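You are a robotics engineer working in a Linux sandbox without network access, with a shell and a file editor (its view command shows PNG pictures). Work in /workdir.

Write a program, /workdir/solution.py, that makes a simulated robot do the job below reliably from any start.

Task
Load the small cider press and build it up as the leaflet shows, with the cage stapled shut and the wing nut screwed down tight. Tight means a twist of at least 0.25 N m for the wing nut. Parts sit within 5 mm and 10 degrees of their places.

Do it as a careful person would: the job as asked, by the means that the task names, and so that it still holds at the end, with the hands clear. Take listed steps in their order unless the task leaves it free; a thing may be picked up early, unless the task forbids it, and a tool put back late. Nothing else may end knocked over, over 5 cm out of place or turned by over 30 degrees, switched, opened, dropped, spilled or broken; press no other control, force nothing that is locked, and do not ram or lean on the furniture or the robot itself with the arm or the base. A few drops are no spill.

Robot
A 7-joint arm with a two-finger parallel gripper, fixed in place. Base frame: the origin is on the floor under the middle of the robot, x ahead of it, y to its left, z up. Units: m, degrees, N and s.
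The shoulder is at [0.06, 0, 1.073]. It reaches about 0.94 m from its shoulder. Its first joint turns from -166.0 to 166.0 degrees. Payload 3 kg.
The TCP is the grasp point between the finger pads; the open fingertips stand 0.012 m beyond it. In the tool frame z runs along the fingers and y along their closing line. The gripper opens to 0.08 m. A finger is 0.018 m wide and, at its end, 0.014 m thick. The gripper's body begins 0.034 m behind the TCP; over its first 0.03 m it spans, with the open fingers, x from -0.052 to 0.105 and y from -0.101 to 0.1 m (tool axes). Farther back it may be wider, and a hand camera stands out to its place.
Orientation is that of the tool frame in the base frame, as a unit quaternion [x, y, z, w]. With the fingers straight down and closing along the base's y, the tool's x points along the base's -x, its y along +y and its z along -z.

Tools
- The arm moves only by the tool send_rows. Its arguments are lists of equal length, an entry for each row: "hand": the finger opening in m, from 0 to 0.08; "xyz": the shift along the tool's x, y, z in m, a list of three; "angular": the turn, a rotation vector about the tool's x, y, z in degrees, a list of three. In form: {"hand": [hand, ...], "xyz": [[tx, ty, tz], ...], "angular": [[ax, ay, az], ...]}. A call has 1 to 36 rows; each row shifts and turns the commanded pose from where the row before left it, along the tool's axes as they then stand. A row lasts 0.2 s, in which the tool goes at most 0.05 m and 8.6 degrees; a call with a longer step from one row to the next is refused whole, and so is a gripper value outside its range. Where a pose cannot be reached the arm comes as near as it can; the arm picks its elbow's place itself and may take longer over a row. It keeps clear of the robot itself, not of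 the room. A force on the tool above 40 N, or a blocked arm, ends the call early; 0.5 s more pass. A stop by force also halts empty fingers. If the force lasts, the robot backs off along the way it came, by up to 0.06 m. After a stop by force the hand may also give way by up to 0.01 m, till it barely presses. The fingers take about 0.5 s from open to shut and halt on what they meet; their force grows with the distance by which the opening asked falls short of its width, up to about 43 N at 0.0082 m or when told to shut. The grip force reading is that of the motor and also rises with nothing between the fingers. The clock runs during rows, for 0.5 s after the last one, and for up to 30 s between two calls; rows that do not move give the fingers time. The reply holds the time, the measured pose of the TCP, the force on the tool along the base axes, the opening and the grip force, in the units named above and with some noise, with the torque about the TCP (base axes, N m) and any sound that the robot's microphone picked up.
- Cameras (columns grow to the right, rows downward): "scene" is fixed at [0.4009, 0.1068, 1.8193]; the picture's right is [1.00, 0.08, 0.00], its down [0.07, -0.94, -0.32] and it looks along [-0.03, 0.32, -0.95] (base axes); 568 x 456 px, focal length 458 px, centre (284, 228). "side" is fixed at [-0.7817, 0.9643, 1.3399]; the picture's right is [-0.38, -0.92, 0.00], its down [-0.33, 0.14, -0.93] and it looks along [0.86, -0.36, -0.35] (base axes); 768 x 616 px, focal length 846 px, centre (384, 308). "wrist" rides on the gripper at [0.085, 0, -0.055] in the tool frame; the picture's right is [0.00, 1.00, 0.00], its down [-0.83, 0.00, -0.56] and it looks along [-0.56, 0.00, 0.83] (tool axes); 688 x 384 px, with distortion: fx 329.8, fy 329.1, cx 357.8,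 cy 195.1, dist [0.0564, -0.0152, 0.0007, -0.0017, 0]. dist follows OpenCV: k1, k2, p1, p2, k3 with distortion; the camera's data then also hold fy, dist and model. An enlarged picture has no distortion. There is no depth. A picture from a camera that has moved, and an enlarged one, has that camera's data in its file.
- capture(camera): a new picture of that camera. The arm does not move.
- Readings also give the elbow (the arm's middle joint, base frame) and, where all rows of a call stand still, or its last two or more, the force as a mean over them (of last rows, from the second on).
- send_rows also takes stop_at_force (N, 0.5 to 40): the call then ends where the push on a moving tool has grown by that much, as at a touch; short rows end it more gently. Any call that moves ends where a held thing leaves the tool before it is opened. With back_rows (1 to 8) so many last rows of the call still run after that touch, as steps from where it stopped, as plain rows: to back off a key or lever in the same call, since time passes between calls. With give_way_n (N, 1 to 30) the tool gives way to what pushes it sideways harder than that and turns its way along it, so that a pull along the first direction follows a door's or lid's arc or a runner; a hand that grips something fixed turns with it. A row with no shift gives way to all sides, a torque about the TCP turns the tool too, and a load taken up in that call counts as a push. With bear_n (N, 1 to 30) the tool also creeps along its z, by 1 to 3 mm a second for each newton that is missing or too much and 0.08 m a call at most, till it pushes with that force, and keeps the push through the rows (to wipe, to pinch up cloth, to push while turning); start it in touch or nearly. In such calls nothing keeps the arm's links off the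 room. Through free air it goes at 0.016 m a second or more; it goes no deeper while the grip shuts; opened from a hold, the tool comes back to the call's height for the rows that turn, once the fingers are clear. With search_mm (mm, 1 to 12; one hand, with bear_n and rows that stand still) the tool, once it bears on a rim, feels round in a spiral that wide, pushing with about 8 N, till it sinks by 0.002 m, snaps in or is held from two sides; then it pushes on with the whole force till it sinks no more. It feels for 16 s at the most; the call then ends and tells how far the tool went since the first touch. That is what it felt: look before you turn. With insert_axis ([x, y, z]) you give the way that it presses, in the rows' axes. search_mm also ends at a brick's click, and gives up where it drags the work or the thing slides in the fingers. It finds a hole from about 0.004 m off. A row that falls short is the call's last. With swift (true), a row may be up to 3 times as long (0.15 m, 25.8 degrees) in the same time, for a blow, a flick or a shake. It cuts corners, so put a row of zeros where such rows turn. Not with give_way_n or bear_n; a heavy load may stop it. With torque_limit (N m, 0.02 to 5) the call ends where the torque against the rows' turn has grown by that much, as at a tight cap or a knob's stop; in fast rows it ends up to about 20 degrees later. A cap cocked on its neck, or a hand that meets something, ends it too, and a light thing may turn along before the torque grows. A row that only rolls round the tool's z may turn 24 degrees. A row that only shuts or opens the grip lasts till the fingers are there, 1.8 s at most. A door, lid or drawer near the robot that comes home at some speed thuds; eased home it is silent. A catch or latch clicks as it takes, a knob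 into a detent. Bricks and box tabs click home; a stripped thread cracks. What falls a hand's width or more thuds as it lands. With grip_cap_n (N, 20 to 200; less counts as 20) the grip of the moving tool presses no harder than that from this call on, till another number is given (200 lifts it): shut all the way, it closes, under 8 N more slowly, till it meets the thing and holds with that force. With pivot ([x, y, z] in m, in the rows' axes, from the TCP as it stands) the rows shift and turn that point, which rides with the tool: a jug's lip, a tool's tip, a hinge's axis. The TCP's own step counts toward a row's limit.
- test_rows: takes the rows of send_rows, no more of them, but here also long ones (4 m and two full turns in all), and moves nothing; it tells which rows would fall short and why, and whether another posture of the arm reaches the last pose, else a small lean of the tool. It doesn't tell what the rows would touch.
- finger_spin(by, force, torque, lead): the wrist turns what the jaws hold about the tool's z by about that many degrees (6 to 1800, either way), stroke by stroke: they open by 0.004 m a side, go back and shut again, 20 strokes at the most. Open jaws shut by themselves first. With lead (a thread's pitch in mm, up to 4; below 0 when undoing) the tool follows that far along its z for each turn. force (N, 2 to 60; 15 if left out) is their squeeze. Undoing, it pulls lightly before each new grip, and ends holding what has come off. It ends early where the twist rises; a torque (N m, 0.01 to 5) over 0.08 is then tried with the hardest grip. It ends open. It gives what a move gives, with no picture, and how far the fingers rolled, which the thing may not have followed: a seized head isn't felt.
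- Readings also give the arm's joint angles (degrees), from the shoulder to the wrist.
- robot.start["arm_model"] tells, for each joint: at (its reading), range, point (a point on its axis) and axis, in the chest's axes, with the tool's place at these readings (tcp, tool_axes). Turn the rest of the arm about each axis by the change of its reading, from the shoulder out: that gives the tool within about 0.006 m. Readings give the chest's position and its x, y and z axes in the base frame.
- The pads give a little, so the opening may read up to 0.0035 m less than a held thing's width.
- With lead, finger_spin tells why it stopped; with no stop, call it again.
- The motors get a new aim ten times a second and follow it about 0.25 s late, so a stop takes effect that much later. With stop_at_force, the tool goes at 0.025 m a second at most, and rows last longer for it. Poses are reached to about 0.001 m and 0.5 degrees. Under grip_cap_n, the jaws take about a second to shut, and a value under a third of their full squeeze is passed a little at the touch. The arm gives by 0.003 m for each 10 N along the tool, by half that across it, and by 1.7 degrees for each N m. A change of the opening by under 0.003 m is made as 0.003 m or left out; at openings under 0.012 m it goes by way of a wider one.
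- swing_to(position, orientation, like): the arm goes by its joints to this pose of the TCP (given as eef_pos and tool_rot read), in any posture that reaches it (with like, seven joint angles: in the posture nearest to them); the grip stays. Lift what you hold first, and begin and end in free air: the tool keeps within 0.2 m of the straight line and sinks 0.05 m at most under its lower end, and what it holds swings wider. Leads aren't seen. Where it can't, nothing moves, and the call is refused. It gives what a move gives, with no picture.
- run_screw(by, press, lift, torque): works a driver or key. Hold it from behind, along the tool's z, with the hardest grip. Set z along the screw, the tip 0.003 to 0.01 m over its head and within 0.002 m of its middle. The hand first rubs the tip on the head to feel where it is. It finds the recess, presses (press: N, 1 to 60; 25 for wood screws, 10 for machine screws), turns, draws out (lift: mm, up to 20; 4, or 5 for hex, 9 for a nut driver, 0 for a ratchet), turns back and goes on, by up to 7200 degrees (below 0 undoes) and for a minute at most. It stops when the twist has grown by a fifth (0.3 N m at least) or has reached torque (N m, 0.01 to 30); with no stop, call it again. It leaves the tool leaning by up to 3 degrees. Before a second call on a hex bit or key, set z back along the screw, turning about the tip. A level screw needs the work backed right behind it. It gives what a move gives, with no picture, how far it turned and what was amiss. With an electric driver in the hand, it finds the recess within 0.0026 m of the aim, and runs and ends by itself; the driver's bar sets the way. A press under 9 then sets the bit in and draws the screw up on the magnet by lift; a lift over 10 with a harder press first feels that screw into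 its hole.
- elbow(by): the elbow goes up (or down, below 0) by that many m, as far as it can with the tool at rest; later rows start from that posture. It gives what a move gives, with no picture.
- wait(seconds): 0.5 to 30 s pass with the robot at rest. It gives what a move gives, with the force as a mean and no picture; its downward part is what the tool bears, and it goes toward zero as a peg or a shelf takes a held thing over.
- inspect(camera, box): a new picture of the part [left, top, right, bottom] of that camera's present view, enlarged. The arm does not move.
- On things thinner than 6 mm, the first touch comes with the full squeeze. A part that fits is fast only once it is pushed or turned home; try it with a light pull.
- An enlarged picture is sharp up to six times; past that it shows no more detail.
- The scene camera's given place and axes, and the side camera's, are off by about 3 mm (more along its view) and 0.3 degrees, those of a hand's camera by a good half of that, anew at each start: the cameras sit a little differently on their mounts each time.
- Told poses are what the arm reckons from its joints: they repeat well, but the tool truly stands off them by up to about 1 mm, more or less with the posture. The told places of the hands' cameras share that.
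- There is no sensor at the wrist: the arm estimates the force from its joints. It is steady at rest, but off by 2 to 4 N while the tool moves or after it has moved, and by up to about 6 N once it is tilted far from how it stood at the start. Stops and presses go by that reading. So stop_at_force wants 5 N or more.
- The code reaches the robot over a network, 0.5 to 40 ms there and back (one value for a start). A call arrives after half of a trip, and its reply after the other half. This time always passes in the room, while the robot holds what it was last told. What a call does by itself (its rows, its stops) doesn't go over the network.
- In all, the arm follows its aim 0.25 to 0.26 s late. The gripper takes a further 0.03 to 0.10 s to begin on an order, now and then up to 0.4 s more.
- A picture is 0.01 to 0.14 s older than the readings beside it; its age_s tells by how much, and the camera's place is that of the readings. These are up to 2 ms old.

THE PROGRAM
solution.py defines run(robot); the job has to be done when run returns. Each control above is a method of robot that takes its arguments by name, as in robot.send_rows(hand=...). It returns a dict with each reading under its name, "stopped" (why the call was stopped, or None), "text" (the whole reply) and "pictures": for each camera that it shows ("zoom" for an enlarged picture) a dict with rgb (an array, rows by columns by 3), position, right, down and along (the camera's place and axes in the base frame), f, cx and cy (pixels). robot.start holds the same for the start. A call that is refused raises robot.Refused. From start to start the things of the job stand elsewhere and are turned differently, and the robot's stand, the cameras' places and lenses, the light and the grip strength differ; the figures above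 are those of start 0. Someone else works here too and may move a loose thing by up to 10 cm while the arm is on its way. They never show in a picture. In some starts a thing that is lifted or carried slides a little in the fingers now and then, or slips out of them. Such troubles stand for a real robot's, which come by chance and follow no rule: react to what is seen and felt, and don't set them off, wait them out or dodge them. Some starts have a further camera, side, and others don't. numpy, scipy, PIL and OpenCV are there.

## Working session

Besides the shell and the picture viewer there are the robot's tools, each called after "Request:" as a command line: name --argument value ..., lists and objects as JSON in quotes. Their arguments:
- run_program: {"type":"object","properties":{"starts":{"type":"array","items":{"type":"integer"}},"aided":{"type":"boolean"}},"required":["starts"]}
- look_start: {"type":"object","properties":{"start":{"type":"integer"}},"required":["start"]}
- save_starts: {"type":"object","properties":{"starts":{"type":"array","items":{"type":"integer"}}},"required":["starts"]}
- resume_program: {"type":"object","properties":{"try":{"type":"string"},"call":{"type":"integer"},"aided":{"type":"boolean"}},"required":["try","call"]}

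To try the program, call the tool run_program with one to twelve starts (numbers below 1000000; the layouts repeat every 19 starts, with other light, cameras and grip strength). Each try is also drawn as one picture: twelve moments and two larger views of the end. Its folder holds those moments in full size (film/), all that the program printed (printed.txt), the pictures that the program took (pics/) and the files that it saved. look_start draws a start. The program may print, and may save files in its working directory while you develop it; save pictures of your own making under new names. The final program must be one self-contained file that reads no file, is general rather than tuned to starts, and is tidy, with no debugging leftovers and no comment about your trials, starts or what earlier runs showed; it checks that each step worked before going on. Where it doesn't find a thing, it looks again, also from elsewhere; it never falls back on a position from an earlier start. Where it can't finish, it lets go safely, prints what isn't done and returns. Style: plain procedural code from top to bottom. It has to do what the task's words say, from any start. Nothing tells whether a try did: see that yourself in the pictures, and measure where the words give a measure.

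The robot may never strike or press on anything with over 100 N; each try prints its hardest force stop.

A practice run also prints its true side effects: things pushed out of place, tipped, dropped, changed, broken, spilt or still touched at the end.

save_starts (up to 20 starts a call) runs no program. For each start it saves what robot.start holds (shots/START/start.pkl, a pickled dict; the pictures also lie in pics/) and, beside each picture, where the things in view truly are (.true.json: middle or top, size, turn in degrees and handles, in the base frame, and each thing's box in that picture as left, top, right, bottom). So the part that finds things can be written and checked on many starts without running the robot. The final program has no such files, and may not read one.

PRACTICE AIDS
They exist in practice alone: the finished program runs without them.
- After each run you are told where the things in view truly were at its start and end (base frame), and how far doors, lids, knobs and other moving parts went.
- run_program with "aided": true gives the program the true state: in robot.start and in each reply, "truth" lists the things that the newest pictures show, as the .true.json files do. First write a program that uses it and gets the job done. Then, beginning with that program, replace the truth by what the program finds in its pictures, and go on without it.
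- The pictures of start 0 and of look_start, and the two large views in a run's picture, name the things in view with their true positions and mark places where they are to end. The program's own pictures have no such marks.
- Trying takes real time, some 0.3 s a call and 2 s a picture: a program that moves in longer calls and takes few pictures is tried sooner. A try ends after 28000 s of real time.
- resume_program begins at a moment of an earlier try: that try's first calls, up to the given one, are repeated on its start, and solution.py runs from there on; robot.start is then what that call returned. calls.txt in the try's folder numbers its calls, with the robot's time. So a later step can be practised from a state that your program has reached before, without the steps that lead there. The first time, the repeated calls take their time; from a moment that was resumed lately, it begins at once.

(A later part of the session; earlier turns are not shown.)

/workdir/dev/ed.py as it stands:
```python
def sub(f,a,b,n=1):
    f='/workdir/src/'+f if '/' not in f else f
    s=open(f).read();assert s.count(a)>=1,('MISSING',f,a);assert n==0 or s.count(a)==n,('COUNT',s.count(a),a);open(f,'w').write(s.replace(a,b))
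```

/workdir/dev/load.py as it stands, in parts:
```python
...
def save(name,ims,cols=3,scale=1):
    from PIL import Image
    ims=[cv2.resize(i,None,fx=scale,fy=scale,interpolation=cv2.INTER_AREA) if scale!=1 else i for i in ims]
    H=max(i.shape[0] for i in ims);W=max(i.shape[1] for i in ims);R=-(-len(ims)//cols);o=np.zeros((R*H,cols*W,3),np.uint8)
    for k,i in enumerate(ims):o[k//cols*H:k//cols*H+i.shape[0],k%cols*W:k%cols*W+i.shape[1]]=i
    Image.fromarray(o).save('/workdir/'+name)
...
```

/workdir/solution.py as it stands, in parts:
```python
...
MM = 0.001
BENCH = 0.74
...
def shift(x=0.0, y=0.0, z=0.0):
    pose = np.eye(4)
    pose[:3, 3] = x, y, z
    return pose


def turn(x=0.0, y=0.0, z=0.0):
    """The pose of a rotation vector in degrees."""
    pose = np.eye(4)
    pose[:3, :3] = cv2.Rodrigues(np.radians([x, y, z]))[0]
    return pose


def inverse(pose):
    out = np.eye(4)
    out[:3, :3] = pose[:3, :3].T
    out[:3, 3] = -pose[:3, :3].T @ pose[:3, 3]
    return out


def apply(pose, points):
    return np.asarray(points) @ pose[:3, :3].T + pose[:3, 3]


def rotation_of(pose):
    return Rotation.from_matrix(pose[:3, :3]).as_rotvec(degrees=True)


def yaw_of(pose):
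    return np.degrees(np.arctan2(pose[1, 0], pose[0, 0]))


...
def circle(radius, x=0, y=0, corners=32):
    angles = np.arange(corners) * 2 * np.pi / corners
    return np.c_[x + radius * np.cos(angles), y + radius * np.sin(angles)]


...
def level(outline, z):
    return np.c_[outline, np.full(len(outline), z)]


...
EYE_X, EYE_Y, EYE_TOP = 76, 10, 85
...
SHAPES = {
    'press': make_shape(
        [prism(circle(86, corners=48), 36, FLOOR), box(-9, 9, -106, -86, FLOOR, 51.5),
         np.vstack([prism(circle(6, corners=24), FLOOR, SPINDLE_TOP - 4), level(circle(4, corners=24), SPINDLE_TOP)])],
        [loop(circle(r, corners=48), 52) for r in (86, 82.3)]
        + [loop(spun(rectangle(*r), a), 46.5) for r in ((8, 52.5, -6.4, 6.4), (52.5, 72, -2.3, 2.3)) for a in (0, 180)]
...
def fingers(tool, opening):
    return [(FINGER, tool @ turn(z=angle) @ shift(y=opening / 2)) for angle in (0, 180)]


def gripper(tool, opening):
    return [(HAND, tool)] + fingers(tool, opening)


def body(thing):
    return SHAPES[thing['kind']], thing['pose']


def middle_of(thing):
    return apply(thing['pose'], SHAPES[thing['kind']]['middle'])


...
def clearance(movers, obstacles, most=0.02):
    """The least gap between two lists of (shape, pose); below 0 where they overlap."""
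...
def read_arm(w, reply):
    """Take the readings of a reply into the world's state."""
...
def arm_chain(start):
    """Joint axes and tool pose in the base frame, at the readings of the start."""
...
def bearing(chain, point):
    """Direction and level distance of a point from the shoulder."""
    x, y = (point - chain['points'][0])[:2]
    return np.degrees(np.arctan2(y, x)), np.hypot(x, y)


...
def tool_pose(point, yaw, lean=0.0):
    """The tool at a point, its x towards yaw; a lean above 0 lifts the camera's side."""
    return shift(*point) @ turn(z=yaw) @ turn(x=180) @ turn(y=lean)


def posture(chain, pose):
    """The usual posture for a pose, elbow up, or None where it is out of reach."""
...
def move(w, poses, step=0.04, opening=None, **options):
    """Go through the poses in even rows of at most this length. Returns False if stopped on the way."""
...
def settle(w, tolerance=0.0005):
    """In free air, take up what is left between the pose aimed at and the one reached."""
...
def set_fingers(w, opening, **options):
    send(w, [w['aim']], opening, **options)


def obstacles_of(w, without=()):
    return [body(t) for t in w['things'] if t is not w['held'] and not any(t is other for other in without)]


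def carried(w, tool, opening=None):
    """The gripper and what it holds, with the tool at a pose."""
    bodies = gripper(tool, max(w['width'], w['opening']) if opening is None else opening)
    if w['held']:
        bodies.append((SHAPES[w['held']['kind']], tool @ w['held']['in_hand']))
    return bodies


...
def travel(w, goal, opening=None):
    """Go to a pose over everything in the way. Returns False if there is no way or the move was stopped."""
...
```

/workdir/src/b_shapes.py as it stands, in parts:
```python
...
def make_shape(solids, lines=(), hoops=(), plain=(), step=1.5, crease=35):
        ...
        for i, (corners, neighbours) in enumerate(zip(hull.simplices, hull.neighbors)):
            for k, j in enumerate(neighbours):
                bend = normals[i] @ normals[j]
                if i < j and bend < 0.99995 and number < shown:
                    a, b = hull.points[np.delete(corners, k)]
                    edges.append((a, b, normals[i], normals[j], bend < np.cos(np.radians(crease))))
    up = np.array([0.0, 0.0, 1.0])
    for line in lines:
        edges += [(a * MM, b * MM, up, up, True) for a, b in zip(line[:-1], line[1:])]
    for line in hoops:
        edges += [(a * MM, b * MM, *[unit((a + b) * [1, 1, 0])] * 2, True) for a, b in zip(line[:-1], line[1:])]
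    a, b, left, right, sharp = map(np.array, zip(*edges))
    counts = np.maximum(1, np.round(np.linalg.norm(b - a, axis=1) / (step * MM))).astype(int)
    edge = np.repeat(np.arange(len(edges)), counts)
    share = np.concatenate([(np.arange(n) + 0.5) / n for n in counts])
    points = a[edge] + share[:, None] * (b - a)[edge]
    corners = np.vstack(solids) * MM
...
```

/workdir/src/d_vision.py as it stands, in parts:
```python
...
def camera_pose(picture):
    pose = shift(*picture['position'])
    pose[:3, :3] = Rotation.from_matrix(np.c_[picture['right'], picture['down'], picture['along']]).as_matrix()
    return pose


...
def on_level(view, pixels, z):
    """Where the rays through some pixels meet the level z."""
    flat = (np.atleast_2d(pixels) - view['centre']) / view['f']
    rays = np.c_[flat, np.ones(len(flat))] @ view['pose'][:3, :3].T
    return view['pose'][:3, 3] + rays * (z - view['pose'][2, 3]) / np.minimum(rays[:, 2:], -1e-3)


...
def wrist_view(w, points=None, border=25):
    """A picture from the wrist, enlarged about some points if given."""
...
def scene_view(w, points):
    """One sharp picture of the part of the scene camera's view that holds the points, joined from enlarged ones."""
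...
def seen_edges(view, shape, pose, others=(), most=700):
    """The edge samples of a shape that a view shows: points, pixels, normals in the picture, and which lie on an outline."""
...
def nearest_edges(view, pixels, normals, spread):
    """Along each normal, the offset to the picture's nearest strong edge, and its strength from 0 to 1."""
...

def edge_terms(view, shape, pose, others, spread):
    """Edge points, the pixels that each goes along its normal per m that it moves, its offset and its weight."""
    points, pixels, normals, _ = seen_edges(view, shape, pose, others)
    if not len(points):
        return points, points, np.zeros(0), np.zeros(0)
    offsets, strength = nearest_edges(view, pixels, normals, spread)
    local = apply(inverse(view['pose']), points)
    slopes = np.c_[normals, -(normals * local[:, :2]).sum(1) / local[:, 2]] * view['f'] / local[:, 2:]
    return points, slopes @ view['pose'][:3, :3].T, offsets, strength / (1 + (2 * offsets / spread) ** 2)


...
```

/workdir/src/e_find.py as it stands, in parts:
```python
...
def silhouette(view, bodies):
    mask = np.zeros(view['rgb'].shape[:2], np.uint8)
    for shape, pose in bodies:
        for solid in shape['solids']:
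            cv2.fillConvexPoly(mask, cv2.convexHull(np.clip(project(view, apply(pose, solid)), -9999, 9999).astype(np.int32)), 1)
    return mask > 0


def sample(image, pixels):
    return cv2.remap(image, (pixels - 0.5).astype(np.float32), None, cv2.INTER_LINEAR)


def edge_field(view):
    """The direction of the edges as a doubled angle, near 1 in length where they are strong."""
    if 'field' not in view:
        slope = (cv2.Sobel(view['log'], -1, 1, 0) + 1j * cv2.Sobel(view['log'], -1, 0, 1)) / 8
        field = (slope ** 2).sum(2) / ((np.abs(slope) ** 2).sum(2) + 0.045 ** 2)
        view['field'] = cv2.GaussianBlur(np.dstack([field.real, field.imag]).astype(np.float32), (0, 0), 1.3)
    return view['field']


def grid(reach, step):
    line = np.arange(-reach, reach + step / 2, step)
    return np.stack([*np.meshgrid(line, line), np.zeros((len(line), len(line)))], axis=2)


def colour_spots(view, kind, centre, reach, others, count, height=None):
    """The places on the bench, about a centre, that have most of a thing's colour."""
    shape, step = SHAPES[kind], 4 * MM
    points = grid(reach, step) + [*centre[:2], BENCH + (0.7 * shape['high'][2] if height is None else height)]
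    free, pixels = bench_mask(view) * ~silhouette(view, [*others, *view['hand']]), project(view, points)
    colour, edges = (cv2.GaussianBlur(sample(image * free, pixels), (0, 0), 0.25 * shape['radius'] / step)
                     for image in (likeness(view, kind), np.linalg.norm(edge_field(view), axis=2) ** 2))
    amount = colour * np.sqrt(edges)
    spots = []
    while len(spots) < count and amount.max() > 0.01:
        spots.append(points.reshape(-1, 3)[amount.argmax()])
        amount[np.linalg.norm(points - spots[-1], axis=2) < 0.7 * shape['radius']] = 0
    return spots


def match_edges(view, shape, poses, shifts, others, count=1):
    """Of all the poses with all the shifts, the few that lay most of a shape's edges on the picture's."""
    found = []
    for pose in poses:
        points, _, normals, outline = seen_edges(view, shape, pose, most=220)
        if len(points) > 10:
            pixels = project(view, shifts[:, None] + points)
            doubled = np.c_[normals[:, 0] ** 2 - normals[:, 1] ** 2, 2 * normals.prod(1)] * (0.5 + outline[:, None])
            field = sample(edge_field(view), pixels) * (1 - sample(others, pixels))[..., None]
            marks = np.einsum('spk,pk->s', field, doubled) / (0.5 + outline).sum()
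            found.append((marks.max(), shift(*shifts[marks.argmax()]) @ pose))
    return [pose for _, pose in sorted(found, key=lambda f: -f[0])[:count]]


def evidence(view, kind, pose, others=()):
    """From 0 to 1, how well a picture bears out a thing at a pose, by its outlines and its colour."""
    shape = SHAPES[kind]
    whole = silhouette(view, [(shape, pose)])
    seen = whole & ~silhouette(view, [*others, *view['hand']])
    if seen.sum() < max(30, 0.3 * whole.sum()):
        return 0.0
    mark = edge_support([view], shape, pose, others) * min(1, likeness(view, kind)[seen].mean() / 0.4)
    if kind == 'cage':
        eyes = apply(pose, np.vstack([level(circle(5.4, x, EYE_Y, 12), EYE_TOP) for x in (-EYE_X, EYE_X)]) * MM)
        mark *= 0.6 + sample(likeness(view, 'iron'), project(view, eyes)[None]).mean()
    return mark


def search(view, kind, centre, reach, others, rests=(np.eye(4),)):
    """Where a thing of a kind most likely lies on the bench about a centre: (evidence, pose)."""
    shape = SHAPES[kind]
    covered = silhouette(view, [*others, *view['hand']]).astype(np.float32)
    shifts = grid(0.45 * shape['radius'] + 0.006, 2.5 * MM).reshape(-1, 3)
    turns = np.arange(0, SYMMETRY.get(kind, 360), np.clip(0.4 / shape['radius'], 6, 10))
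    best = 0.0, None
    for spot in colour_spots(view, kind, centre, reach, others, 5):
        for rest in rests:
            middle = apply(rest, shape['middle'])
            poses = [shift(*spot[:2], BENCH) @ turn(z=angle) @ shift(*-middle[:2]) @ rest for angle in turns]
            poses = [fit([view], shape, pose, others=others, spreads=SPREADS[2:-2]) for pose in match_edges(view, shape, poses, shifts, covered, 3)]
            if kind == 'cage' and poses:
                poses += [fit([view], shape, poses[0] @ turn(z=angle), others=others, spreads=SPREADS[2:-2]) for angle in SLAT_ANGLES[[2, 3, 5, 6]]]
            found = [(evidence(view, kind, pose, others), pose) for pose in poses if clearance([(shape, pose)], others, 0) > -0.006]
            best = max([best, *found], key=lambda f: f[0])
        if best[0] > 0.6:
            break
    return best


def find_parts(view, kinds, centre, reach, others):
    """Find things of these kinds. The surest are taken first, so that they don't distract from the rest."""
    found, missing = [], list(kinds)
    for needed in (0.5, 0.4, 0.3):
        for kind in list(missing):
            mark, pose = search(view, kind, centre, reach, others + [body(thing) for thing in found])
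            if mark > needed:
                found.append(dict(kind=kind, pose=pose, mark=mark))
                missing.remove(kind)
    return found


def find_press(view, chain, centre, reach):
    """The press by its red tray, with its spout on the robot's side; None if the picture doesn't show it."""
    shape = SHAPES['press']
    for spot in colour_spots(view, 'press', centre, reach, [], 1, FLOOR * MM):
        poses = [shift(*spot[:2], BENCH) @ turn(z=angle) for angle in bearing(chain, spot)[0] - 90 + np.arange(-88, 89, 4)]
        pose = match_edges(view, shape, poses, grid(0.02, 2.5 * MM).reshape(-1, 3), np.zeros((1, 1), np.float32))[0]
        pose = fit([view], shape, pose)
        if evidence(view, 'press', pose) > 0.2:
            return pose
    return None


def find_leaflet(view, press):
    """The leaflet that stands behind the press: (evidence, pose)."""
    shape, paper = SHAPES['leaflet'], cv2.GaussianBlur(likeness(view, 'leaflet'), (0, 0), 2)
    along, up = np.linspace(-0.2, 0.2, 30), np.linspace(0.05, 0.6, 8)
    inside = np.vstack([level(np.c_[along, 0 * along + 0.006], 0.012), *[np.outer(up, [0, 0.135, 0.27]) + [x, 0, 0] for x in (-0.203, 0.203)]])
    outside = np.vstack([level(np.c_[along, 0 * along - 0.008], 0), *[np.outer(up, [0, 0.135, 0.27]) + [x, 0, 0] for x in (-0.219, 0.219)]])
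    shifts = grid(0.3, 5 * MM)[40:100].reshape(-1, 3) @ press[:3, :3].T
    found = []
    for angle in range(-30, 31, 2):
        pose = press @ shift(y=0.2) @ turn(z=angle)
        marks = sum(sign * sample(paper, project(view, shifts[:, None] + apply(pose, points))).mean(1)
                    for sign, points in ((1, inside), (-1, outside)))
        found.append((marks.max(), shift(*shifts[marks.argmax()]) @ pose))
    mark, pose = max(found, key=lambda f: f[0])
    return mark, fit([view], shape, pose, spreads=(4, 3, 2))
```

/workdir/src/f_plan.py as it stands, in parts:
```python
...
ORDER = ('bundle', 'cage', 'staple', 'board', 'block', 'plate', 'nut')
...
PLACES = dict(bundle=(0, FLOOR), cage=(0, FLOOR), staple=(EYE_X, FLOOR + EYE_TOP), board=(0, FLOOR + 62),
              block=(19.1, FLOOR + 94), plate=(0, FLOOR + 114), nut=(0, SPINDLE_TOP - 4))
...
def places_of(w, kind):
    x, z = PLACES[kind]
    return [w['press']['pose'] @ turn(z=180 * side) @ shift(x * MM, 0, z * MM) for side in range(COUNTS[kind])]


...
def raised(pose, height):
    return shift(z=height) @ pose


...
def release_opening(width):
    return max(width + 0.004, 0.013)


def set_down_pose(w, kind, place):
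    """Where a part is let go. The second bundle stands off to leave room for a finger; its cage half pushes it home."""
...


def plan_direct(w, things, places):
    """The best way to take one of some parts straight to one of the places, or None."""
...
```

```bash
cd /workdir
python3 - <<'E'
exec(open('dev/ed.py').read())
s=open('src/d_vision.py').read()
a=s.index('def edge_terms(')
s=s[:a]+'''def pixels_per_mm(view, point):
    return view['f'] * MM / np.linalg.norm(point - view['pose'][:3, 3])


def edge_terms(view, shape, pose, others, spread):
    """Edge points, the pixels that each goes along its normal per m that it moves, its offset and its weight."""
    points, pixels, normals, _ = seen_edges(view, shape, pose, others)
    if not len(points):
        return points, points, np.zeros(0), np.zeros(0)
    spread = max(1.3, spread * pixels_per_mm(view, points.mean(0)))
    offsets, strength = nearest_edges(view, pixels, normals, spread)
    local = apply(inverse(view['pose']), points)
    slopes = np.c_[normals, -(normals * local[:, :2]).sum(1) / local[:, 2]] * view['f'] / local[:, 2:]
    return points, slopes @ view['pose'][:3, :3].T, offsets, strength / (1 + (2 * offsets / spread) ** 2)


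def motion_terms(points, slopes, frame):
    """Pixels per mm of shift and per degree of turn about the axes of a frame."""
    axes = frame[:3, :3]
    return np.c_[slopes @ axes * MM, np.radians(np.cross(points - frame[:3, 3], slopes) @ axes)]


def nudge(change):
    return shift(*(change[:3] * MM)) @ turn(*change[3:])


ON_BENCH = np.array([30, 30, 0.01, 0.01, 0.01, 30])
SPREADS = (3, 2, 1.5, 1, 0.7, 0.5, 0.5)


def fit_motion(view, bodies, frame, freedom, others=(), spreads=SPREADS):
    """The motion that lays some bodies together on to the edges of a picture.

    The freedom tells how far they may shift (mm) and turn (degrees) along the
    axes of the frame, and the spreads how far (mm) edges are sought in each round.
    """
    motion, total, stiffness = np.eye(4), np.zeros(6), 4 / np.asarray(freedom, float) ** 2
    for spread in spreads:
        matrix, vector = np.diag(stiffness), -stiffness * total
        moved = [(shape, motion @ pose) for shape, pose in bodies]
        for i, (shape, pose) in enumerate(moved):
            points, slopes, offsets, weights = edge_terms(view, shape, pose, [*moved[:i], *moved[i + 1:], *others, *view['hand']], spread)
            terms = motion_terms(points, slopes, motion @ frame)
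            matrix, vector = matrix + terms.T @ (terms * weights[:, None]), vector + terms.T @ (weights * offsets)
        change = np.linalg.solve(matrix, vector) * (1.3 if spread > 1 else 1)
        motion, total = motion @ frame @ nudge(change) @ inverse(frame), total + change
    return motion


def fit(view, shape, pose, others=(), freedom=ON_BENCH, spreads=SPREADS):
    """The pose near a given one at which a shape lies on the edges of a picture."""
    return fit_motion(view, [(shape, pose)], shift(*apply(pose, shape['middle'])), freedom, others, spreads) @ pose


def edge_support(view, shape, pose, others=()):
    """From 0 to 1, how well a picture bears out a shape's outlines at a pose."""
    points, pixels, normals, outline = seen_edges(view, shape, pose, [*others, *view['hand']])
    if not outline.any():
        return 0.0
    tolerance = max(1.3, 0.6 * pixels_per_mm(view, points.mean(0)))
    offsets, strength = nearest_edges(view, pixels[outline], normals[outline], 1.5 * tolerance)
    return float((strength * np.exp(-0.5 * (offsets / tolerance) ** 2)).sum() / max(outline.sum(), 40))


def calibrate(views, press):
    """Fit the error of a camera's mount together with the place of the press. Returns both."""
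    error, total = np.eye(4), np.zeros(12)
    stiffness = 10 / np.array([2, 2, 2, 0.2, 0.2, 0.2, *ON_BENCH]) ** 2
    for spread in (6, 5, 4, 3, 3, 2, 2, 1.5, 1.5, 1, 1, 1, 0.7, 0.7):
        matrix, vector = np.diag(stiffness), -stiffness * total
        for view in views:
            view['pose'] = view['told'] @ error
            points, slopes, offsets, weights = edge_terms(view, SHAPES['press'], press, view['hand'], spread)
            terms = np.c_[-motion_terms(points, slopes, view['pose']), motion_terms(points, slopes, press)]
            matrix, vector = matrix + terms.T @ (terms * weights[:, None]), vector + terms.T @ (weights * offsets)
        change = np.linalg.solve(matrix, vector)
        error, press, total = error @ nudge(change[:6]), press @ nudge(change[6:]), total + change
    return error, press
'''
open('src/d_vision.py','w').write(s)
f='e_find.py'
sub(f,"edge_support([view],","edge_support(view,")
sub(f,"fit([view], shape, pose, others=others, spreads=SPREADS[2:-2])","fit(view, shape, pose, others)")
sub(f,"fit([view], shape, poses[0] @ turn(z=angle), others=others, spreads=SPREADS[2:-2])","fit(view, shape, poses[0] @ turn(z=angle), others)")
sub(f,"fit([view], shape, pose, spreads=(4, 3, 2))","fit(view, shape, pose, spreads=(4, 3, 2))")
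sub(f,"fit([view], shape, pose)","fit(view, shape, pose)")
sub(f,"""        view['field'] = cv2.GaussianBlur(np.dstack([field.real, field.imag]).astype(np.float32), (0, 0), 1.3)
""","""        blur = 1.3 * max(1, pixels_per_mm(view, on_level(view, view['centre'], BENCH + 0.03)[0]))
        view['field'] = cv2.GaussianBlur(np.dstack([field.real, field.imag]).astype(np.float32), (0, 0), blur)
""")
sub(f,"""    found = []
    for pose in poses:
        points, _, normals, outline = seen_edges(view, shape, pose, most=220)""","""    found, covered = [], silhouette(view, [*others, *view['hand']]).astype(np.float32)
    for pose in poses:
        points, _, normals, outline = seen_edges(view, shape, pose, most=220)""")
sub(f,"(1 - sample(others, pixels))","(1 - sample(covered, pixels))")
sub(f,"def match_edges(view, shape, poses, shifts, others, count=1):","def match_edges(view, shape, poses, shifts, others=(), count=1):")
sub(f,"""    covered = silhouette(view, [*others, *view['hand']]).astype(np.float32)
    shifts""","""    shifts""")
sub(f,"match_edges(view, shape, poses, shifts, covered, 3)","match_edges(view, shape, poses, shifts, others, 3)")
sub(f,", np.zeros((1, 1), np.float32))[0]",")[0]")
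sub(f,"found.append(dict(kind=kind, pose=pose, mark=mark))","found.append(dict(kind=kind, pose=pose))")
sub(f,"""def colour_spots(""","""def shifts_within(reach, step):
    return grid(reach, step).reshape(-1, 3)


def colour_spots(""")
sub(f,"grid(0.45 * shape['radius'] + 0.006, 2.5 * MM).reshape(-1, 3)","shifts_within(0.45 * shape['radius'] + 0.006, 2.5 * MM)")
sub(f,"grid(0.02, 2.5 * MM).reshape(-1, 3)","shifts_within(0.02, 2.5 * MM)")
E
cat > src/g_look.py <<'E'


# ---------------------------------------------------------------- looking

LOOSE = ('plate', 'bundle', 'bundle', 'holder', 'board', 'board', 'cage', 'cage', 'block', 'block', 'nut')


def require(done, what):
    if not done:
        raise RuntimeError(what)


def scene_aim(w):
    lens = w['lens']['scene']
    return lens['position'] + lens['along'] * (BENCH - lens['position'][2]) / lens['along'][2]


def park(w):
    """Take the arm out of the scene camera's view of the bench."""
    middle = bearing(w['chain'], scene_aim(w))[0]
    azimuth = middle - 100 * (1 if middle > 0 else -1)
    return travel(w, tool_pose(apply(shift(*w['chain']['points'][0]) @ turn(z=azimuth), [0.42, 0, 0.08]), azimuth + 180))


def look_at(w, point, distance, choices):
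    """Aim the wrist camera at a point, by the first of some (yaw from the robot's line, lean) that it can reach."""
    for yaw, lean in choices:
        tool = tool_pose([0, 0, 0], bearing(w['chain'], point)[0] + yaw, lean)
        tool[:3, 3] = point - apply(tool @ w['mount'], [0, 0, distance])
        if posture(w['chain'], tool) is not None and clearance(gripper(tool, 0.08), obstacles_of(w)) > 0.017 and travel(w, tool):
            return True
    return False


def staples_in(holder):
    return [holder @ shift(0, y * MM, 26 * MM) for y in (-28, 28)]


def measure_press(w):
    """Look at the press from three sides, to place it exactly and to learn how the wrist camera sits."""
    shape, press, views = SHAPES['press'], w['press']['pose'], []
    for yaw in (90, 180, 270):
        if look_at(w, apply(press, [0, 0, 0.08]), 0.33, [(yaw, 15), (yaw, 0), (yaw + 0.3 * (180 - yaw), 0)]):
            views.append(wrist_view(w, apply(press, shape['corners'])))
    require(len(views) > 1, 'the press cannot be looked at')
    press = match_edges(views[1], shape, [press], shifts_within(0.018, MM))[0]
    w['mount_error']['wrist'], press = calibrate(views, press)
    require(min(edge_support(view, shape, press) for view in views) > 0.5, 'the press is not where it was seen')
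    correction = shift(*(press - w['press']['pose'])[:3, 3])
    told = camera_pose(w['lens']['scene'])
    w['mount_error']['scene'] = inverse(told) @ correction @ told
    for thing in w['things']:
        thing['pose'] = correction @ thing['pose']
    w['press']['pose'] = press


def survey(w):
    """Find the press, the leaflet and the parts."""
    park(w)
    view = scene_view(w, scene_aim(w) + level(circle(0.62), 0))
    press = find_press(view, w['chain'], scene_aim(w), 0.5)
    require(press is not None, 'the press is not to be seen')
    w['press'] = dict(kind='press', pose=press)
    w['things'] = [w['press'], dict(kind='leaflet', pose=find_leaflet(view, press)[1])]
    w['things'] += find_parts(view, LOOSE, press[:3, 3], 0.62, obstacles_of(w))
    w['things'] += [dict(kind='staple', pose=pose) for thing in w['things'] if thing['kind'] == 'holder' for pose in staples_in(thing['pose'])]
    measure_press(w)


def others_in_view(w, thing):
    """All that may hide a thing, with what the hand holds."""
    return obstacles_of(w, [thing]) + (carried(w, w['tool'])[3:] if thing is not w['held'] else [])


def refit(w, view, thing, reach=0.008):
    """Place a thing anew if the picture shows it near its last place. Returns whether it does."""
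    shape, others = SHAPES[thing['kind']], others_in_view(w, thing)
    centre = shift(*middle_of(thing))
    turned = [centre @ turn(z=angle) @ inverse(centre) @ thing['pose'] for angle in (-6, -3, 0, 3, 6)]
    poses = [fit(view, shape, pose, others) for pose in [thing['pose'], *match_edges(view, shape, turned, shifts_within(reach, MM), others, 2)]]
    mark, pose = max(((edge_support(view, shape, pose, others), pose) for pose in poses), key=lambda f: f[0])
    if mark > 0.45:
        thing['pose'] = pose
    return mark > 0.45


def see_hold(w, view):
    """Find how the held part sits in the fingers. Returns whether the picture shows it there."""
    held, tool = w['held'], view['tool']
    shape, pose = SHAPES[held['kind']], tool @ held['in_hand']
    poses = [pose]
    for _ in range(2):
        poses = [fit_motion(view, [(shape, pose)], tool, (5, 0.7, 5, 1.5, 8, 2)) @ pose for pose in poses]
        mark, best = max(((edge_support(view, shape, pose), pose) for pose in poses), key=lambda f: f[0])
        if mark > 0.7:
            break
        slides = shifts_within(0.012, 1.5 * MM)[:, [0, 2, 1]] @ tool[:3, :3].T
        poses = [best, *match_edges(view, shape, [tool @ turn(y=angle) @ held['in_hand'] for angle in range(-24, 25, 4)], slides, count=4)]
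    if mark > 0.4:
        held['in_hand'] = inverse(tool) @ best
    return mark > 0.4


def see_press(w, view):
    """Move the press, with all that is in it, to where this picture shows it: the arm's own error differs with its posture."""
    group = [thing for thing in w['things'] if thing is w['press'] or thing.get('placed')]
    motion = fit_motion(view, [body(thing) for thing in group], w['press']['pose'], (0.5, 0.5, 0.01, 0.01, 0.01, 0.01),
                        carried(w, w['tool'])[3:], (1.5, 1, 0.7, 0.5))
    for thing in group:
        thing['pose'] = motion @ thing['pose']
E
cat > src/h_handle.py <<'E'


# ---------------------------------------------------------------- picking up and setting down

GRIP = dict(bundle=25)

# The way into the press, as offsets (mm) from the place. The hand stops at the first and looks.
WAYS_IN = dict(
    bundle=[(0, 6, 28), (0, 3, 14), (0, 0, 9)],
    cage=[(0, 14, 26), (0, 8, 16), (0, -1.5, 16), (0, 0, 15)],
    staple=[(0, 0, 30), (0, 0, 24)],
    board=[(0, 4, 42), (0, 0, 34)],
    block=[(0, 0, 16), (0, 0, 9)],
    plate=[(0, 0, 57), (0, 0, 51)],
    nut=[(0, 0, 14), (0, 0, 8)])


def tool_for(pick):
    """The tool's pose for a pick, at the part's present place, and the part's pose once the fingers have closed."""
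    point = apply(pick['thing']['pose'], pick['grasp']['pose'][:3, 3])
    pose = shift(*point) @ turn(z=pick['skew']) @ shift(*-point) @ pick['thing']['pose']
    return pose @ pick['grasp']['pose'], pose


def pick_up(w, pick):
    """Look twice at a part, grip it and lift it. Returns False, with empty fingers, if any of that fails."""
    thing, grasp = pick['thing'], pick['grasp']
    planned = tool_for(pick)[0]
    if not travel(w, raised(planned, 0.07), pick['opening']):
        return False
    for height in (0.028, 0):
        require(refit(w, wrist_view(w), thing), 'lost sight')
        tool, pose = tool_for(pick)
        if not move(w, [raised(tool, max(height, 0.02)), raised(tool, height)], 0.012 if height else 0.004, stop_at_force=None if height else 12):
            return False
    settle(w)
    set_fingers(w, 0, grip_cap_n=GRIP.get(thing['kind'], 200))
    require(abs(w['width'] - grasp['width']) < 0.005, 'grip width')
    w['held'], thing['in_hand'], thing['placed'] = thing, inverse(w['tool']) @ pose, False
    thing['in_hand'][1, 3] = inverse(grasp['pose'])[1, 3]
    start = w['aim']
    way = [shift(*pick['aside'] * share) @ raised(start, 0.003) for share in (0, 1)]
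    move(w, way + [raised(way[-1], 0.03)], 0.006)
    require(see_hold(w, wrist_view(w)), 'not in hand')
    return True


def adapted(w, kind, goal):
    """A part's goal, made to suit the parts that it rests on as they were seen."""
    cages, boards = ([thing['pose'] for thing in w['things'] if thing['kind'] == k and thing.get('placed')] for k in ('cage', 'board'))
    if kind in ('staple', 'block'):
        poses, marks = (cages, (EYE_X, EYE_Y)) if kind == 'staple' else (boards, (PLACES['block'][0], 25))
        ends = [apply(inverse(goal) @ pose, np.array([[x * marks[0], marks[1], 0] for x in (-1, 1)]) * MM) for pose in poses]
        low, high = sorted((min(pair, key=lambda p: abs(p[0])) for pair in ends), key=lambda p: p[1])
        middle = (low + high) / 2
        return goal @ shift(middle[0], middle[1] * (kind == 'staple')) @ turn(z=np.degrees(np.arctan2(*(high - low)[1::-1])) - 90)
    if kind == 'board':
        cage = min((inverse(goal) @ pose for pose in cages), key=lambda pose: abs(yaw_of(pose)))
        return goal @ shift(0.7 * cage[0, 3], 0.5 * cage[1, 3] + 0.5 * MM)
    return set_down_pose(w, kind, goal)


def let_go(w, width):
    thing = w['held']
    thing['pose'], w['held'] = w['tool'] @ thing['in_hand'], None
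    set_fingers(w, release_opening(width))


def put_in(w, pick):
    """Carry the held part to its goal in the press, lower it and let go. Returns whether it went home."""
    thing, kind = w['held'], w['held']['kind']
    goal = inverse(w['press']['pose']) @ pick['goal']

    def tool_at(offset):
        return adapted(w, kind, w['press']['pose'] @ goal) @ shift(*np.array(offset) * MM) @ inverse(thing['in_hand'])

    require(travel(w, tool_at(WAYS_IN[kind][0])), 'no way')
    view = wrist_view(w)
    require(see_hold(w, view), 'not in hand')
    see_press(w, view)
    move(w, [tool_at(offset) for offset in WAYS_IN[kind]], 0.005, stop_at_force=15)
    settle(w)
    move(w, [tool_at((0, 0, -1.5))], 0.0025, stop_at_force=8)
    print(kind, 'down', ((inverse(tool_at((0, 0, 0))) @ w['tool'])[:3, 3] / MM).round(1), round((w['tool'] - tool_at((0, 0, 0)))[2, 3] / MM, 1), w['stopped'], w['force'])
    if kind == 'nut':
        return True
    let_go(w, pick['grasp']['width'])
    thing['pose'], thing['placed'] = adapted(w, kind, w['press']['pose'] @ goal), True
    move(w, [raised(w['aim'], 0.025)], 0.006, stop_at_force=15)
    move(w, [raised(w['aim'], 0.045)], 0.02)
    view = wrist_view(w)
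    see_press(w, view)
    seen = refit(w, view, thing)
    error = inverse(w['press']['pose'] @ goal) @ thing['pose']
    print(kind, seen, (error[:3, 3] / MM).round(1), round(yaw_of(error), 1))
    return True
E
cat > src/i_run.py <<'E'


# ---------------------------------------------------------------- the job

def free_places(w, kind):
    shape = SHAPES[kind]
    taken = [middle_of(thing) for thing in w['things'] if thing['kind'] == kind and thing.get('placed')]
    return [place for place in places_of(w, kind) if all(np.linalg.norm(apply(place, shape['middle']) - point) > 0.015 for point in taken)]


def build(w):
    for kind in ORDER:
        while free_places(w, kind):
            loose = [thing for thing in w['things'] if thing['kind'] == kind and not thing.get('placed')]
            pick = plan_direct(w, loose, free_places(w, kind))
            require(pick, 'no plan')
            require(pick_up(w, pick), 'pick')
            put_in(w, pick)
            if kind == 'nut':
                return


def new_world(robot):
    start = robot.start
    w = dict(robot=robot, chain=arm_chain(start), lens=start['pictures'], things=[], grasps={}, held=None, opening=0.08,
             mount_error=dict(scene=np.eye(4), wrist=np.eye(4)))
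    read_arm(w, start)
    w.update(aim=w['tool'], mount=inverse(w['tool']) @ camera_pose(start['pictures']['wrist']))
    return w


def run(robot):
    w = new_world(robot)
    try:
        survey(w)
        build(w)
    except RuntimeError as trouble:
        print('Not done:', trouble)
E
cat > dev/trace.py <<'E'


# ---- development trace (not part of the final program)
import pickle as _pk, time as _tm, os as _os, traceback as _tb
_log = open('log.txt', 'w', buffering=1); _T0 = _tm.time(); _S = dict(n=0, v=0, w=None, depth=0)
np.set_printoptions(precision=2, suppress=True, linewidth=200)
def _L(*a): print(f"[{_S['n']} {_tm.time() - _T0:.0f}s]", *a, file=_log)
_print = print
def print(*a, **k):
    if 'file' in k: return _print(*a, **k)
    _L('PRINT', *a); _print(*a, **k)
def _d(a, b):
    e = inverse(a) @ b; return f"{np.round(e[:3, 3] / MM, 1)} {np.round(rotation_of(e), 1)}"
class _Rob:
    def __init__(s, r): s.r = r; s.start = r.start; s.Refused = r.Refused
    def __getattr__(s, name):
        def f(**k):
            _S['n'] += 1; out = getattr(s.r, name)(**k)
            if name not in ('inspect', 'capture'):
                t = out['text']; extra = [l for l in t.split('\n') if l.split(':')[0] not in ('time_s', 'eef_pos', 'tool_rot', 'force', 'moment', 'grip_width', 'gripper_force', 'joint angles', 'elbow', 'chest position', 'chest axes', 'mean force')]
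                if extra or out['stopped']: _L('  ', name, {a: b for a, b in k.items() if a not in ('hand', 'xyz', 'angular')}, 'F', out['force'], 'M', out['moment'], 'w', out['grip_width'], extra)
                _S['t'] = out.get('time_s')
            return out
        return f
def _state(w): return {k: v for k, v in w.items() if k not in ('robot', 'grasps')}
def _wrap(name, before=None, after=None):
    g = globals()
    if name not in g: return
    f = g[name]
    def h(*a, **k):
        c = before(*a, **k) if before else None
        r = f(*a, **k)
        if after: after(r, c, *a, **k)
        return r
    g[name] = h
def _keep(r, c, w, *a, **k):
    _S['v'] += 1; r['id'] = _S['v']
    d = {k: v for k, v in r.items() if k not in ('log', 'hand', 'rgb')}; d['width'] = w['width']
    d['things'] = [dict(t) for t in w['things']]; d['held'] = [i for i, t in enumerate(w['things']) if t is w['held']]
    d['png'] = cv2.imencode('.png', r['rgb'])[1]; _pk.dump(d, open(f"v{_S['v']:03d}.pkl", 'wb'))
_wrap('wrist_view', None, _keep); _wrap('scene_view', None, _keep)
_wrap('refit', lambda w, v, t, *a, **k: t['pose'], lambda r, c, w, v, t, *a, **k: _L('refit', 'v%d' % v['id'], t['kind'], r, _d(c, t['pose']), round(edge_support(v, *body(t), others_in_view(w, t)), 2)))
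_wrap('see_hold', lambda w, v: w['held']['in_hand'], lambda r, c, w, v: _L('hold', 'v%d' % v['id'], r, _d(np.eye(4), w['held']['in_hand'] @ inverse(c)), round(edge_support(v, SHAPES[w['held']['kind']], v['tool'] @ w['held']['in_hand']), 2), 'w', w['width']))
_wrap('see_press', lambda w, v: w['press']['pose'], lambda r, c, w, v: _L('press', 'v%d' % v['id'], _d(c, w['press']['pose'])))
_wrap('travel', None, lambda r, c, w, *a, **k: r or _L('travel failed', w['joints'], _d(a[0], w['tool'])))
def _snap(w, tag): _pk.dump(_state(w), open(f"w{_S['n']:03d}.pkl", 'wb')); _L('==', tag, 't', _S.get('t'))
_wrap('pick_up', lambda w, p: _snap(w, f"pick {p['thing']['kind']} {middle_of(p['thing']).round(3).tolist()} at {(p['grasp']['pose'][:3, 3] / MM).round()} lean {p['grasp']['lean']} skew {p['skew']} cost {p['cost']:.1f} aside {p['aside'] / MM}"))
_wrap('screw_down', lambda w, *a: _snap(w, 'screw'))
_wrap('measure_press', None, lambda r, c, w: _L('survey', [t['kind'][:2] for t in w['things']], 'mount', _d(np.eye(4), w['mount_error']['wrist'])))
_run = run
def run(robot):
    try: _run(_Rob(robot))
    except Exception: _L(_tb.format_exc()); raise
    _L('end', _S.get('t'))
E
cat > mk.sh <<'E'
#!/bin/sh
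# mk.sh [extra dev files]: solution.py = src + trace + extras ; mk.sh final: src only
cd /workdir
if [ "$1" = final ]; then cat src/*.py > solution.py; else cat src/*.py dev/trace.py "$@" > solution.py; fi
python3 -m py_compile solution.py && wc -l solution.py
E
chmod +x mk.sh && ./mk.sh && python3 -c "
exec(open('/workdir/dev/load.py').read())
print(start(0)['text'][:900]); print(start(0).keys())"
```

```text
1327 solution.py
time_s: 0.0
eef_pos: [0.1387, 0.3716, 1.1583]
tool_rot: [0.0, 1.0, 0.0, 0.0]
force: [0.0, 0.0, 0.0]
moment: [0.0, 0.0, 0.0]
grip_width: 0.08
gripper_force: 0.1
joint angles: [74.9, -32.6, 2.6, 137.4, 1.4, 75.2, 76.7]
elbow: [0.0299, -0.0962, 1.3841]
chest position: [0.0002, 0.0001, 1.073]
chest axes: [[1.0, 0.0002, 0.0], [-0.0002, 1.0, 0.0], [0.0, 0.0, 1.0]]
dict_keys(['stopped', 'text', 'time_s', 'eef_pos', 'tool_rot', 'force', 'moment', 'grip_width', 'gripper_force', 'joint angles', 'elbow', 'chest position', 'chest axes', 'pictures', 'arm_model'])
```

Request:
run_program --starts '[1]'

```text
start 1: the program ran to its end; ended at 37 s after 20 calls; force stops 0; side effects: none; picture: runs/010_start1/film.png
truly, at the start (base frame, m): pulp bundle middle [0.225, 0.404, 0.771], turned -103.0 degrees; cage half middle [0.422, 0.578, 0.786], turned -115.0 degrees; cage staple middle [0.242, 0.671, 0.767], turned -34.0 degrees; half-moon board middle [0.19, 0.557, 0.758], turned 147.0 degrees; press block middle [0.024, 0.582, 0.75], turned -25.0 degrees; pulp bundle middle [0.622, 0.013, 0.771], turned 94.0 degrees; cage half middle [0.638, 0.357, 0.786], turned 105.0 degrees; cage staple middle [0.274, 0.717, 0.767], turned -34.0 degrees; half-moon board middle [0.383, 0.268, 0.758], turned 79.0 degrees; press block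 middle [0.818, 0.196, 0.75], turned 74.0 degrees; pressure plate middle [0.438, 0.121, 0.75], turned 20.0 degrees; wing nut middle [0.546, 0.167, 0.755], turned 75.0 degrees
truly, at the end (base frame, m): pulp bundle middle [0.225, 0.404, 0.771], turned -103.0 degrees; cage half middle [0.422, 0.578, 0.786], turned -115.0 degrees; cage staple middle [0.242, 0.671, 0.767], turned -34.0 degrees; half-moon board middle [0.19, 0.557, 0.758], turned 147.0 degrees; press block middle [0.024, 0.582, 0.75], turned -25.0 degrees; pulp bundle middle [0.622, 0.013, 0.771], turned 94.0 degrees; cage half middle [0.638, 0.357, 0.786], turned 105.0 degrees; cage staple middle [0.274, 0.717, 0.767], turned -34.0 degrees; half-moon board middle [0.383, 0.268, 0.758], turned 79.0 degrees; press block middle [0.818, 0.196, 0.75], turned 74.0 degrees; pressure plate middle [0.438, 0.121, 0.75], turned 20.0 degrees; wing nut middle [0.546, 0.167, 0.755], turned 75.0 degrees; leaflet middle [0.704, 0.634, 0.873], turned -47.0 degrees
Not done: the press is not where it was seen
```

```bash
cd /workdir && cat runs/010_start1/log.txt; ls runs/010_start1; cat runs/010_start1/calls.txt | cut -c1-150 | tail -12; cat >> dev/load.py <<'E'
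def vload(run,i):
    d=pickle.load(open(glob.glob(f'/workdir/runs/{run}*/v{i:03d}.pkl')[0],'rb'));d['rgb']=cv2.imdecode(d['png'],1)
    d['log']=cv2.GaussianBlur(np.log(d['rgb'].astype(np.float32)+15),(0,0),0.7);d['hand']=fingers(d['tool'],d['width']) if 'tool' in d else []
    return d
def vbodies(v): return [(SHAPES[t['kind']],v['tool']@t['in_hand'] if i in v['held'] else t['pose']) for i,t in enumerate(v['things'])]
def vdraw(v,k=1):
    im=cv2.resize(v['rgb'],None,fx=k,fy=k,interpolation=cv2.INTER_CUBIC);B=vbodies(v)
    for i,(sh,p) in enumerate(B):
        for x,y in (seen_edges(v,sh,p,B[:i]+B[i+1:]+v['hand'],most=900)[1]*k).astype(int): im[y,x]=(0,255,0)
    return im
def show(run,ids,cols=3,over=True,k=1): save('a.png',[vdraw(vload(run,i),k) if over else vload(run,i)['rgb'] for i in ids],cols)
E
cat > sh.py <<'E'
#!/usr/bin/env python3
# sh.py RUN id id ... : overlay of believed poses on saved views -> a.png  (env RAW=1: no overlay, COLS, K)
import sys,os
exec(open('/workdir/dev/load.py').read())
show(sys.argv[1],[int(a) for a in sys.argv[2:]],int(os.environ.get('COLS',3)),not os.environ.get('RAW'),float(os.environ.get('K',1)));print('ok')
E
python3 sh.py 010 2 3 4
```

```text
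[1 2s]    send_rows {} F [0.7, 0.0, -0.8] M [-0.22, 0.11, 0.17] w 0.08 ["joints allow a turn about the tool's z of: [120.0, -270.0]"]
[2 2s]    send_rows {} F [0.7, 0.1, -1.3] M [-0.19, 0.12, 0.17] w 0.08 ["joints allow a turn about the tool's z of: [120.0, -270.0]"]
[12 40s]    send_rows {} F [0.1, -2.1, 0.5] M [0.09, 0.08, 0.02] w 0.08 ["joints allow a turn about the tool's z of: [30.0, -290.0]"]
[13 41s]    send_rows {} F [0.1, -2.2, 0.5] M [0.07, 0.07, 0.0] w 0.08 ["joints allow a turn about the tool's z of: [30.0, -290.0]"]
[15 45s]    send_rows {} F [1.3, -0.4, 0.2] M [-0.06, 0.32, 0.21] w 0.08 ["joints allow a turn about the tool's z of: [110.0, -210.0]"]
[16 45s]    send_rows {} F [1.3, -0.2, 0.2] M [-0.09, 0.31, 0.22] w 0.08 ["joints allow a turn about the tool's z of: [110.0, -210.0]"]
[18 48s]    send_rows {} F [-0.5, -0.2, -0.6] M [-0.08, 0.05, 0.17] w 0.08 ["joints allow a turn about the tool's z of: [190.0, -130.0]"]
[19 49s]    send_rows {} F [-0.5, 0.2, -0.6] M [-0.26, -0.01, 0.08] w 0.08 ["joints allow a turn about the tool's z of: [190.0, -130.0]"]
[20 50s] PRINT Not done: the press is not where it was seen
[20 50s] end 37.1
calls.txt
film
film.png
log.txt
pics
printed.txt
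solution.py
v001.pkl
v002.pkl
v003.pkl
v004.pkl
9 3.9 s inspect
10 4.0 s inspect
11 4.0 s inspect
12 28.4 s send_rows
13 29.2 s send_rows
14 29.2 s inspect
15 32.5 s send_rows
16 33.2 s send_rows
17 33.2 s inspect
18 36.4 s send_rows
19 37.1 s send_rows
20 37.1 s inspect
ok
```

View /workdir/a.png

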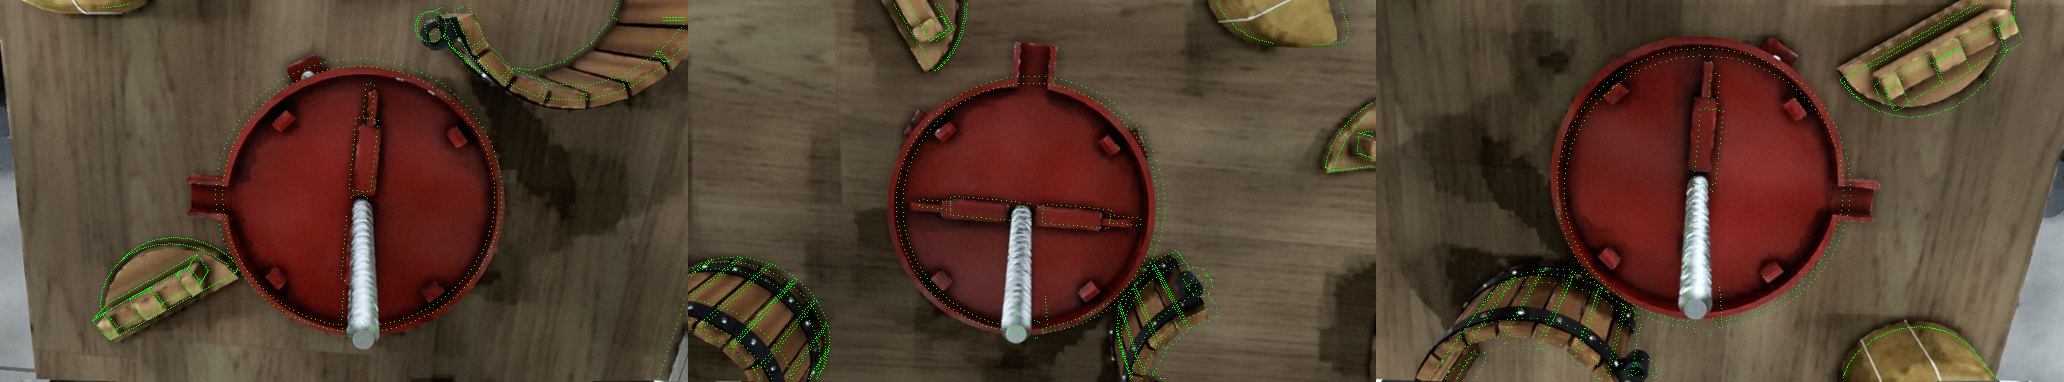

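```bash
cd /workdir && sed -i "s/'chest axes', 'mean force')\]/'chest axes', 'mean force', \"joints allow a turn about the tool's z of\")]/" dev/trace.py && python3 -c "
exec(open('/workdir/dev/load.py').read())
V=[vload('010',i) for i in (2,3,4)];sh=SHAPES['press'];P0=V[0]['things'][0]['pose'];PT=pickle.load(open('dev/press.pkl','rb'))[1]
P=match_edges(V[1],sh,[P0],shifts_within(.018,MM))[0];print((P-PT)[:3,3],yaw_of(P))
print([edge_support(v,sh,P) for v in V])
E,P=calibrate(V,P);print(E[:3,3],rotation_of(E),(P-PT)[:3,3],yaw_of(P),[edge_support(v,sh,P) for v in V])
print([seen_edges(v,sh,P)[3].sum() for v in V])
"
```

```text
[-3.78248690e-04 -1.85461883e-03 -1.58394554e-07] -45.202062344443505
[0.5974430133893092, 0.6310144075785248, 0.22695134739087547]
[ 0.00093829  0.00061157 -0.00053943] [-0.07870716 -0.04966339 -0.03466703] [-4.71373340e-04 -8.11111389e-05 -1.68099886e-07] -44.99221715928215 [0.7898158264219388, 0.7758690307855132, 0.4903728406330682]
[np.int64(37), np.int64(34), np.int64(24)]
```

```bash
cd /workdir && python3 - <<'E'
exec(open('dev/ed.py').read())
sub('b_shapes.py',"edges += [(a * MM, b * MM, up, up, True)","edges += [(a * MM, b * MM, up, -up, True)")
E
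./mk.sh
```

```text
1327 solution.py
```

Request:
run_program --starts '[1]'

```text
start 1: the program ran to its end; ended at 155 s after 103 calls; force stops 0; side effects: tp cage0 is still touched; picture: runs/011_start1/film.png
truly, at the start (base frame, m): pulp bundle middle [0.225, 0.404, 0.771], turned -103.0 degrees; cage half middle [0.422, 0.578, 0.786], turned -115.0 degrees; cage staple middle [0.242, 0.671, 0.767], turned -34.0 degrees; half-moon board middle [0.19, 0.557, 0.758], turned 147.0 degrees; press block middle [0.024, 0.582, 0.75], turned -25.0 degrees; pulp bundle middle [0.622, 0.013, 0.771], turned 94.0 degrees; cage half middle [0.638, 0.357, 0.786], turned 105.0 degrees; cage staple middle [0.274, 0.717, 0.767], turned -34.0 degrees; half-moon board middle [0.383, 0.268, 0.758], turned 79.0 degrees; press block middle [0.818, 0.196, 0.75], turned 74.0 degrees; pressure plate middle [0.438, 0.121, 0.75], turned 20.0 degrees; wing nut middle [0.546, 0.167, 0.755], turned 75.0 degrees
truly, at the end (base frame, m): pulp bundle middle [0.449, 0.449, 0.815], turned -45.0 degrees; cage half middle [0.42, 0.576, 0.817], turned -112.0 degrees; cage staple middle [0.242, 0.671, 0.767], turned -34.0 degrees; half-moon board middle [0.19, 0.557, 0.758], turned 147.0 degrees; press block middle [0.024, 0.582, 0.75], turned -25.0 degrees; pulp bundle middle [0.402, 0.402, 0.815], turned 136.0 degrees; cage half middle [0.4, 0.401, 0.83], turned 135.0 degrees; cage staple middle [0.274, 0.717, 0.767], turned -34.0 degrees; half-moon board middle [0.383, 0.268, 0.758], turned 79.0 degrees; press block middle [0.818, 0.196, 0.75], turned 74.0 degrees; pressure plate middle [0.438, 0.121, 0.75], turned 20.0 degrees; wing nut middle [0.546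, 0.167, 0.755], turned 75.0 degrees; staple block middle [0.258, 0.694, 0.753], turned -34.0 degrees; leaflet middle [0.704, 0.634, 0.873], turned -47.0 degrees
bundle down [ 0.5  0.2 -3.4] 3.4 stopped in row 5: the force on the tool changed by as much as was asked; the commanded pose now lies on the row's line, as far along as the tool got [ 0.7  1.  -1. ]
bundle True [2.6 1.1 0. ] 2.5
bundle down [ 1.  -0.3 -3.8] 3.9 stopped in row 5: the force on the tool changed by as much as was asked; the commanded pose now lies on the row's line, as far along as the tool got [-0.4  0.  -2.4]
bundle True [-1.5  3.9  0. ] -0.6
cage down [ 3.7 -0.2 -2. ] 4.2 stopped in row 7: the force on the tool changed by as much as was asked; the commanded pose now lies on the row's line, as far along as the tool got [-1.  -1.8  1.9]
cage True [1.8 0.1 0. ] -0.6
Not done: no way
```

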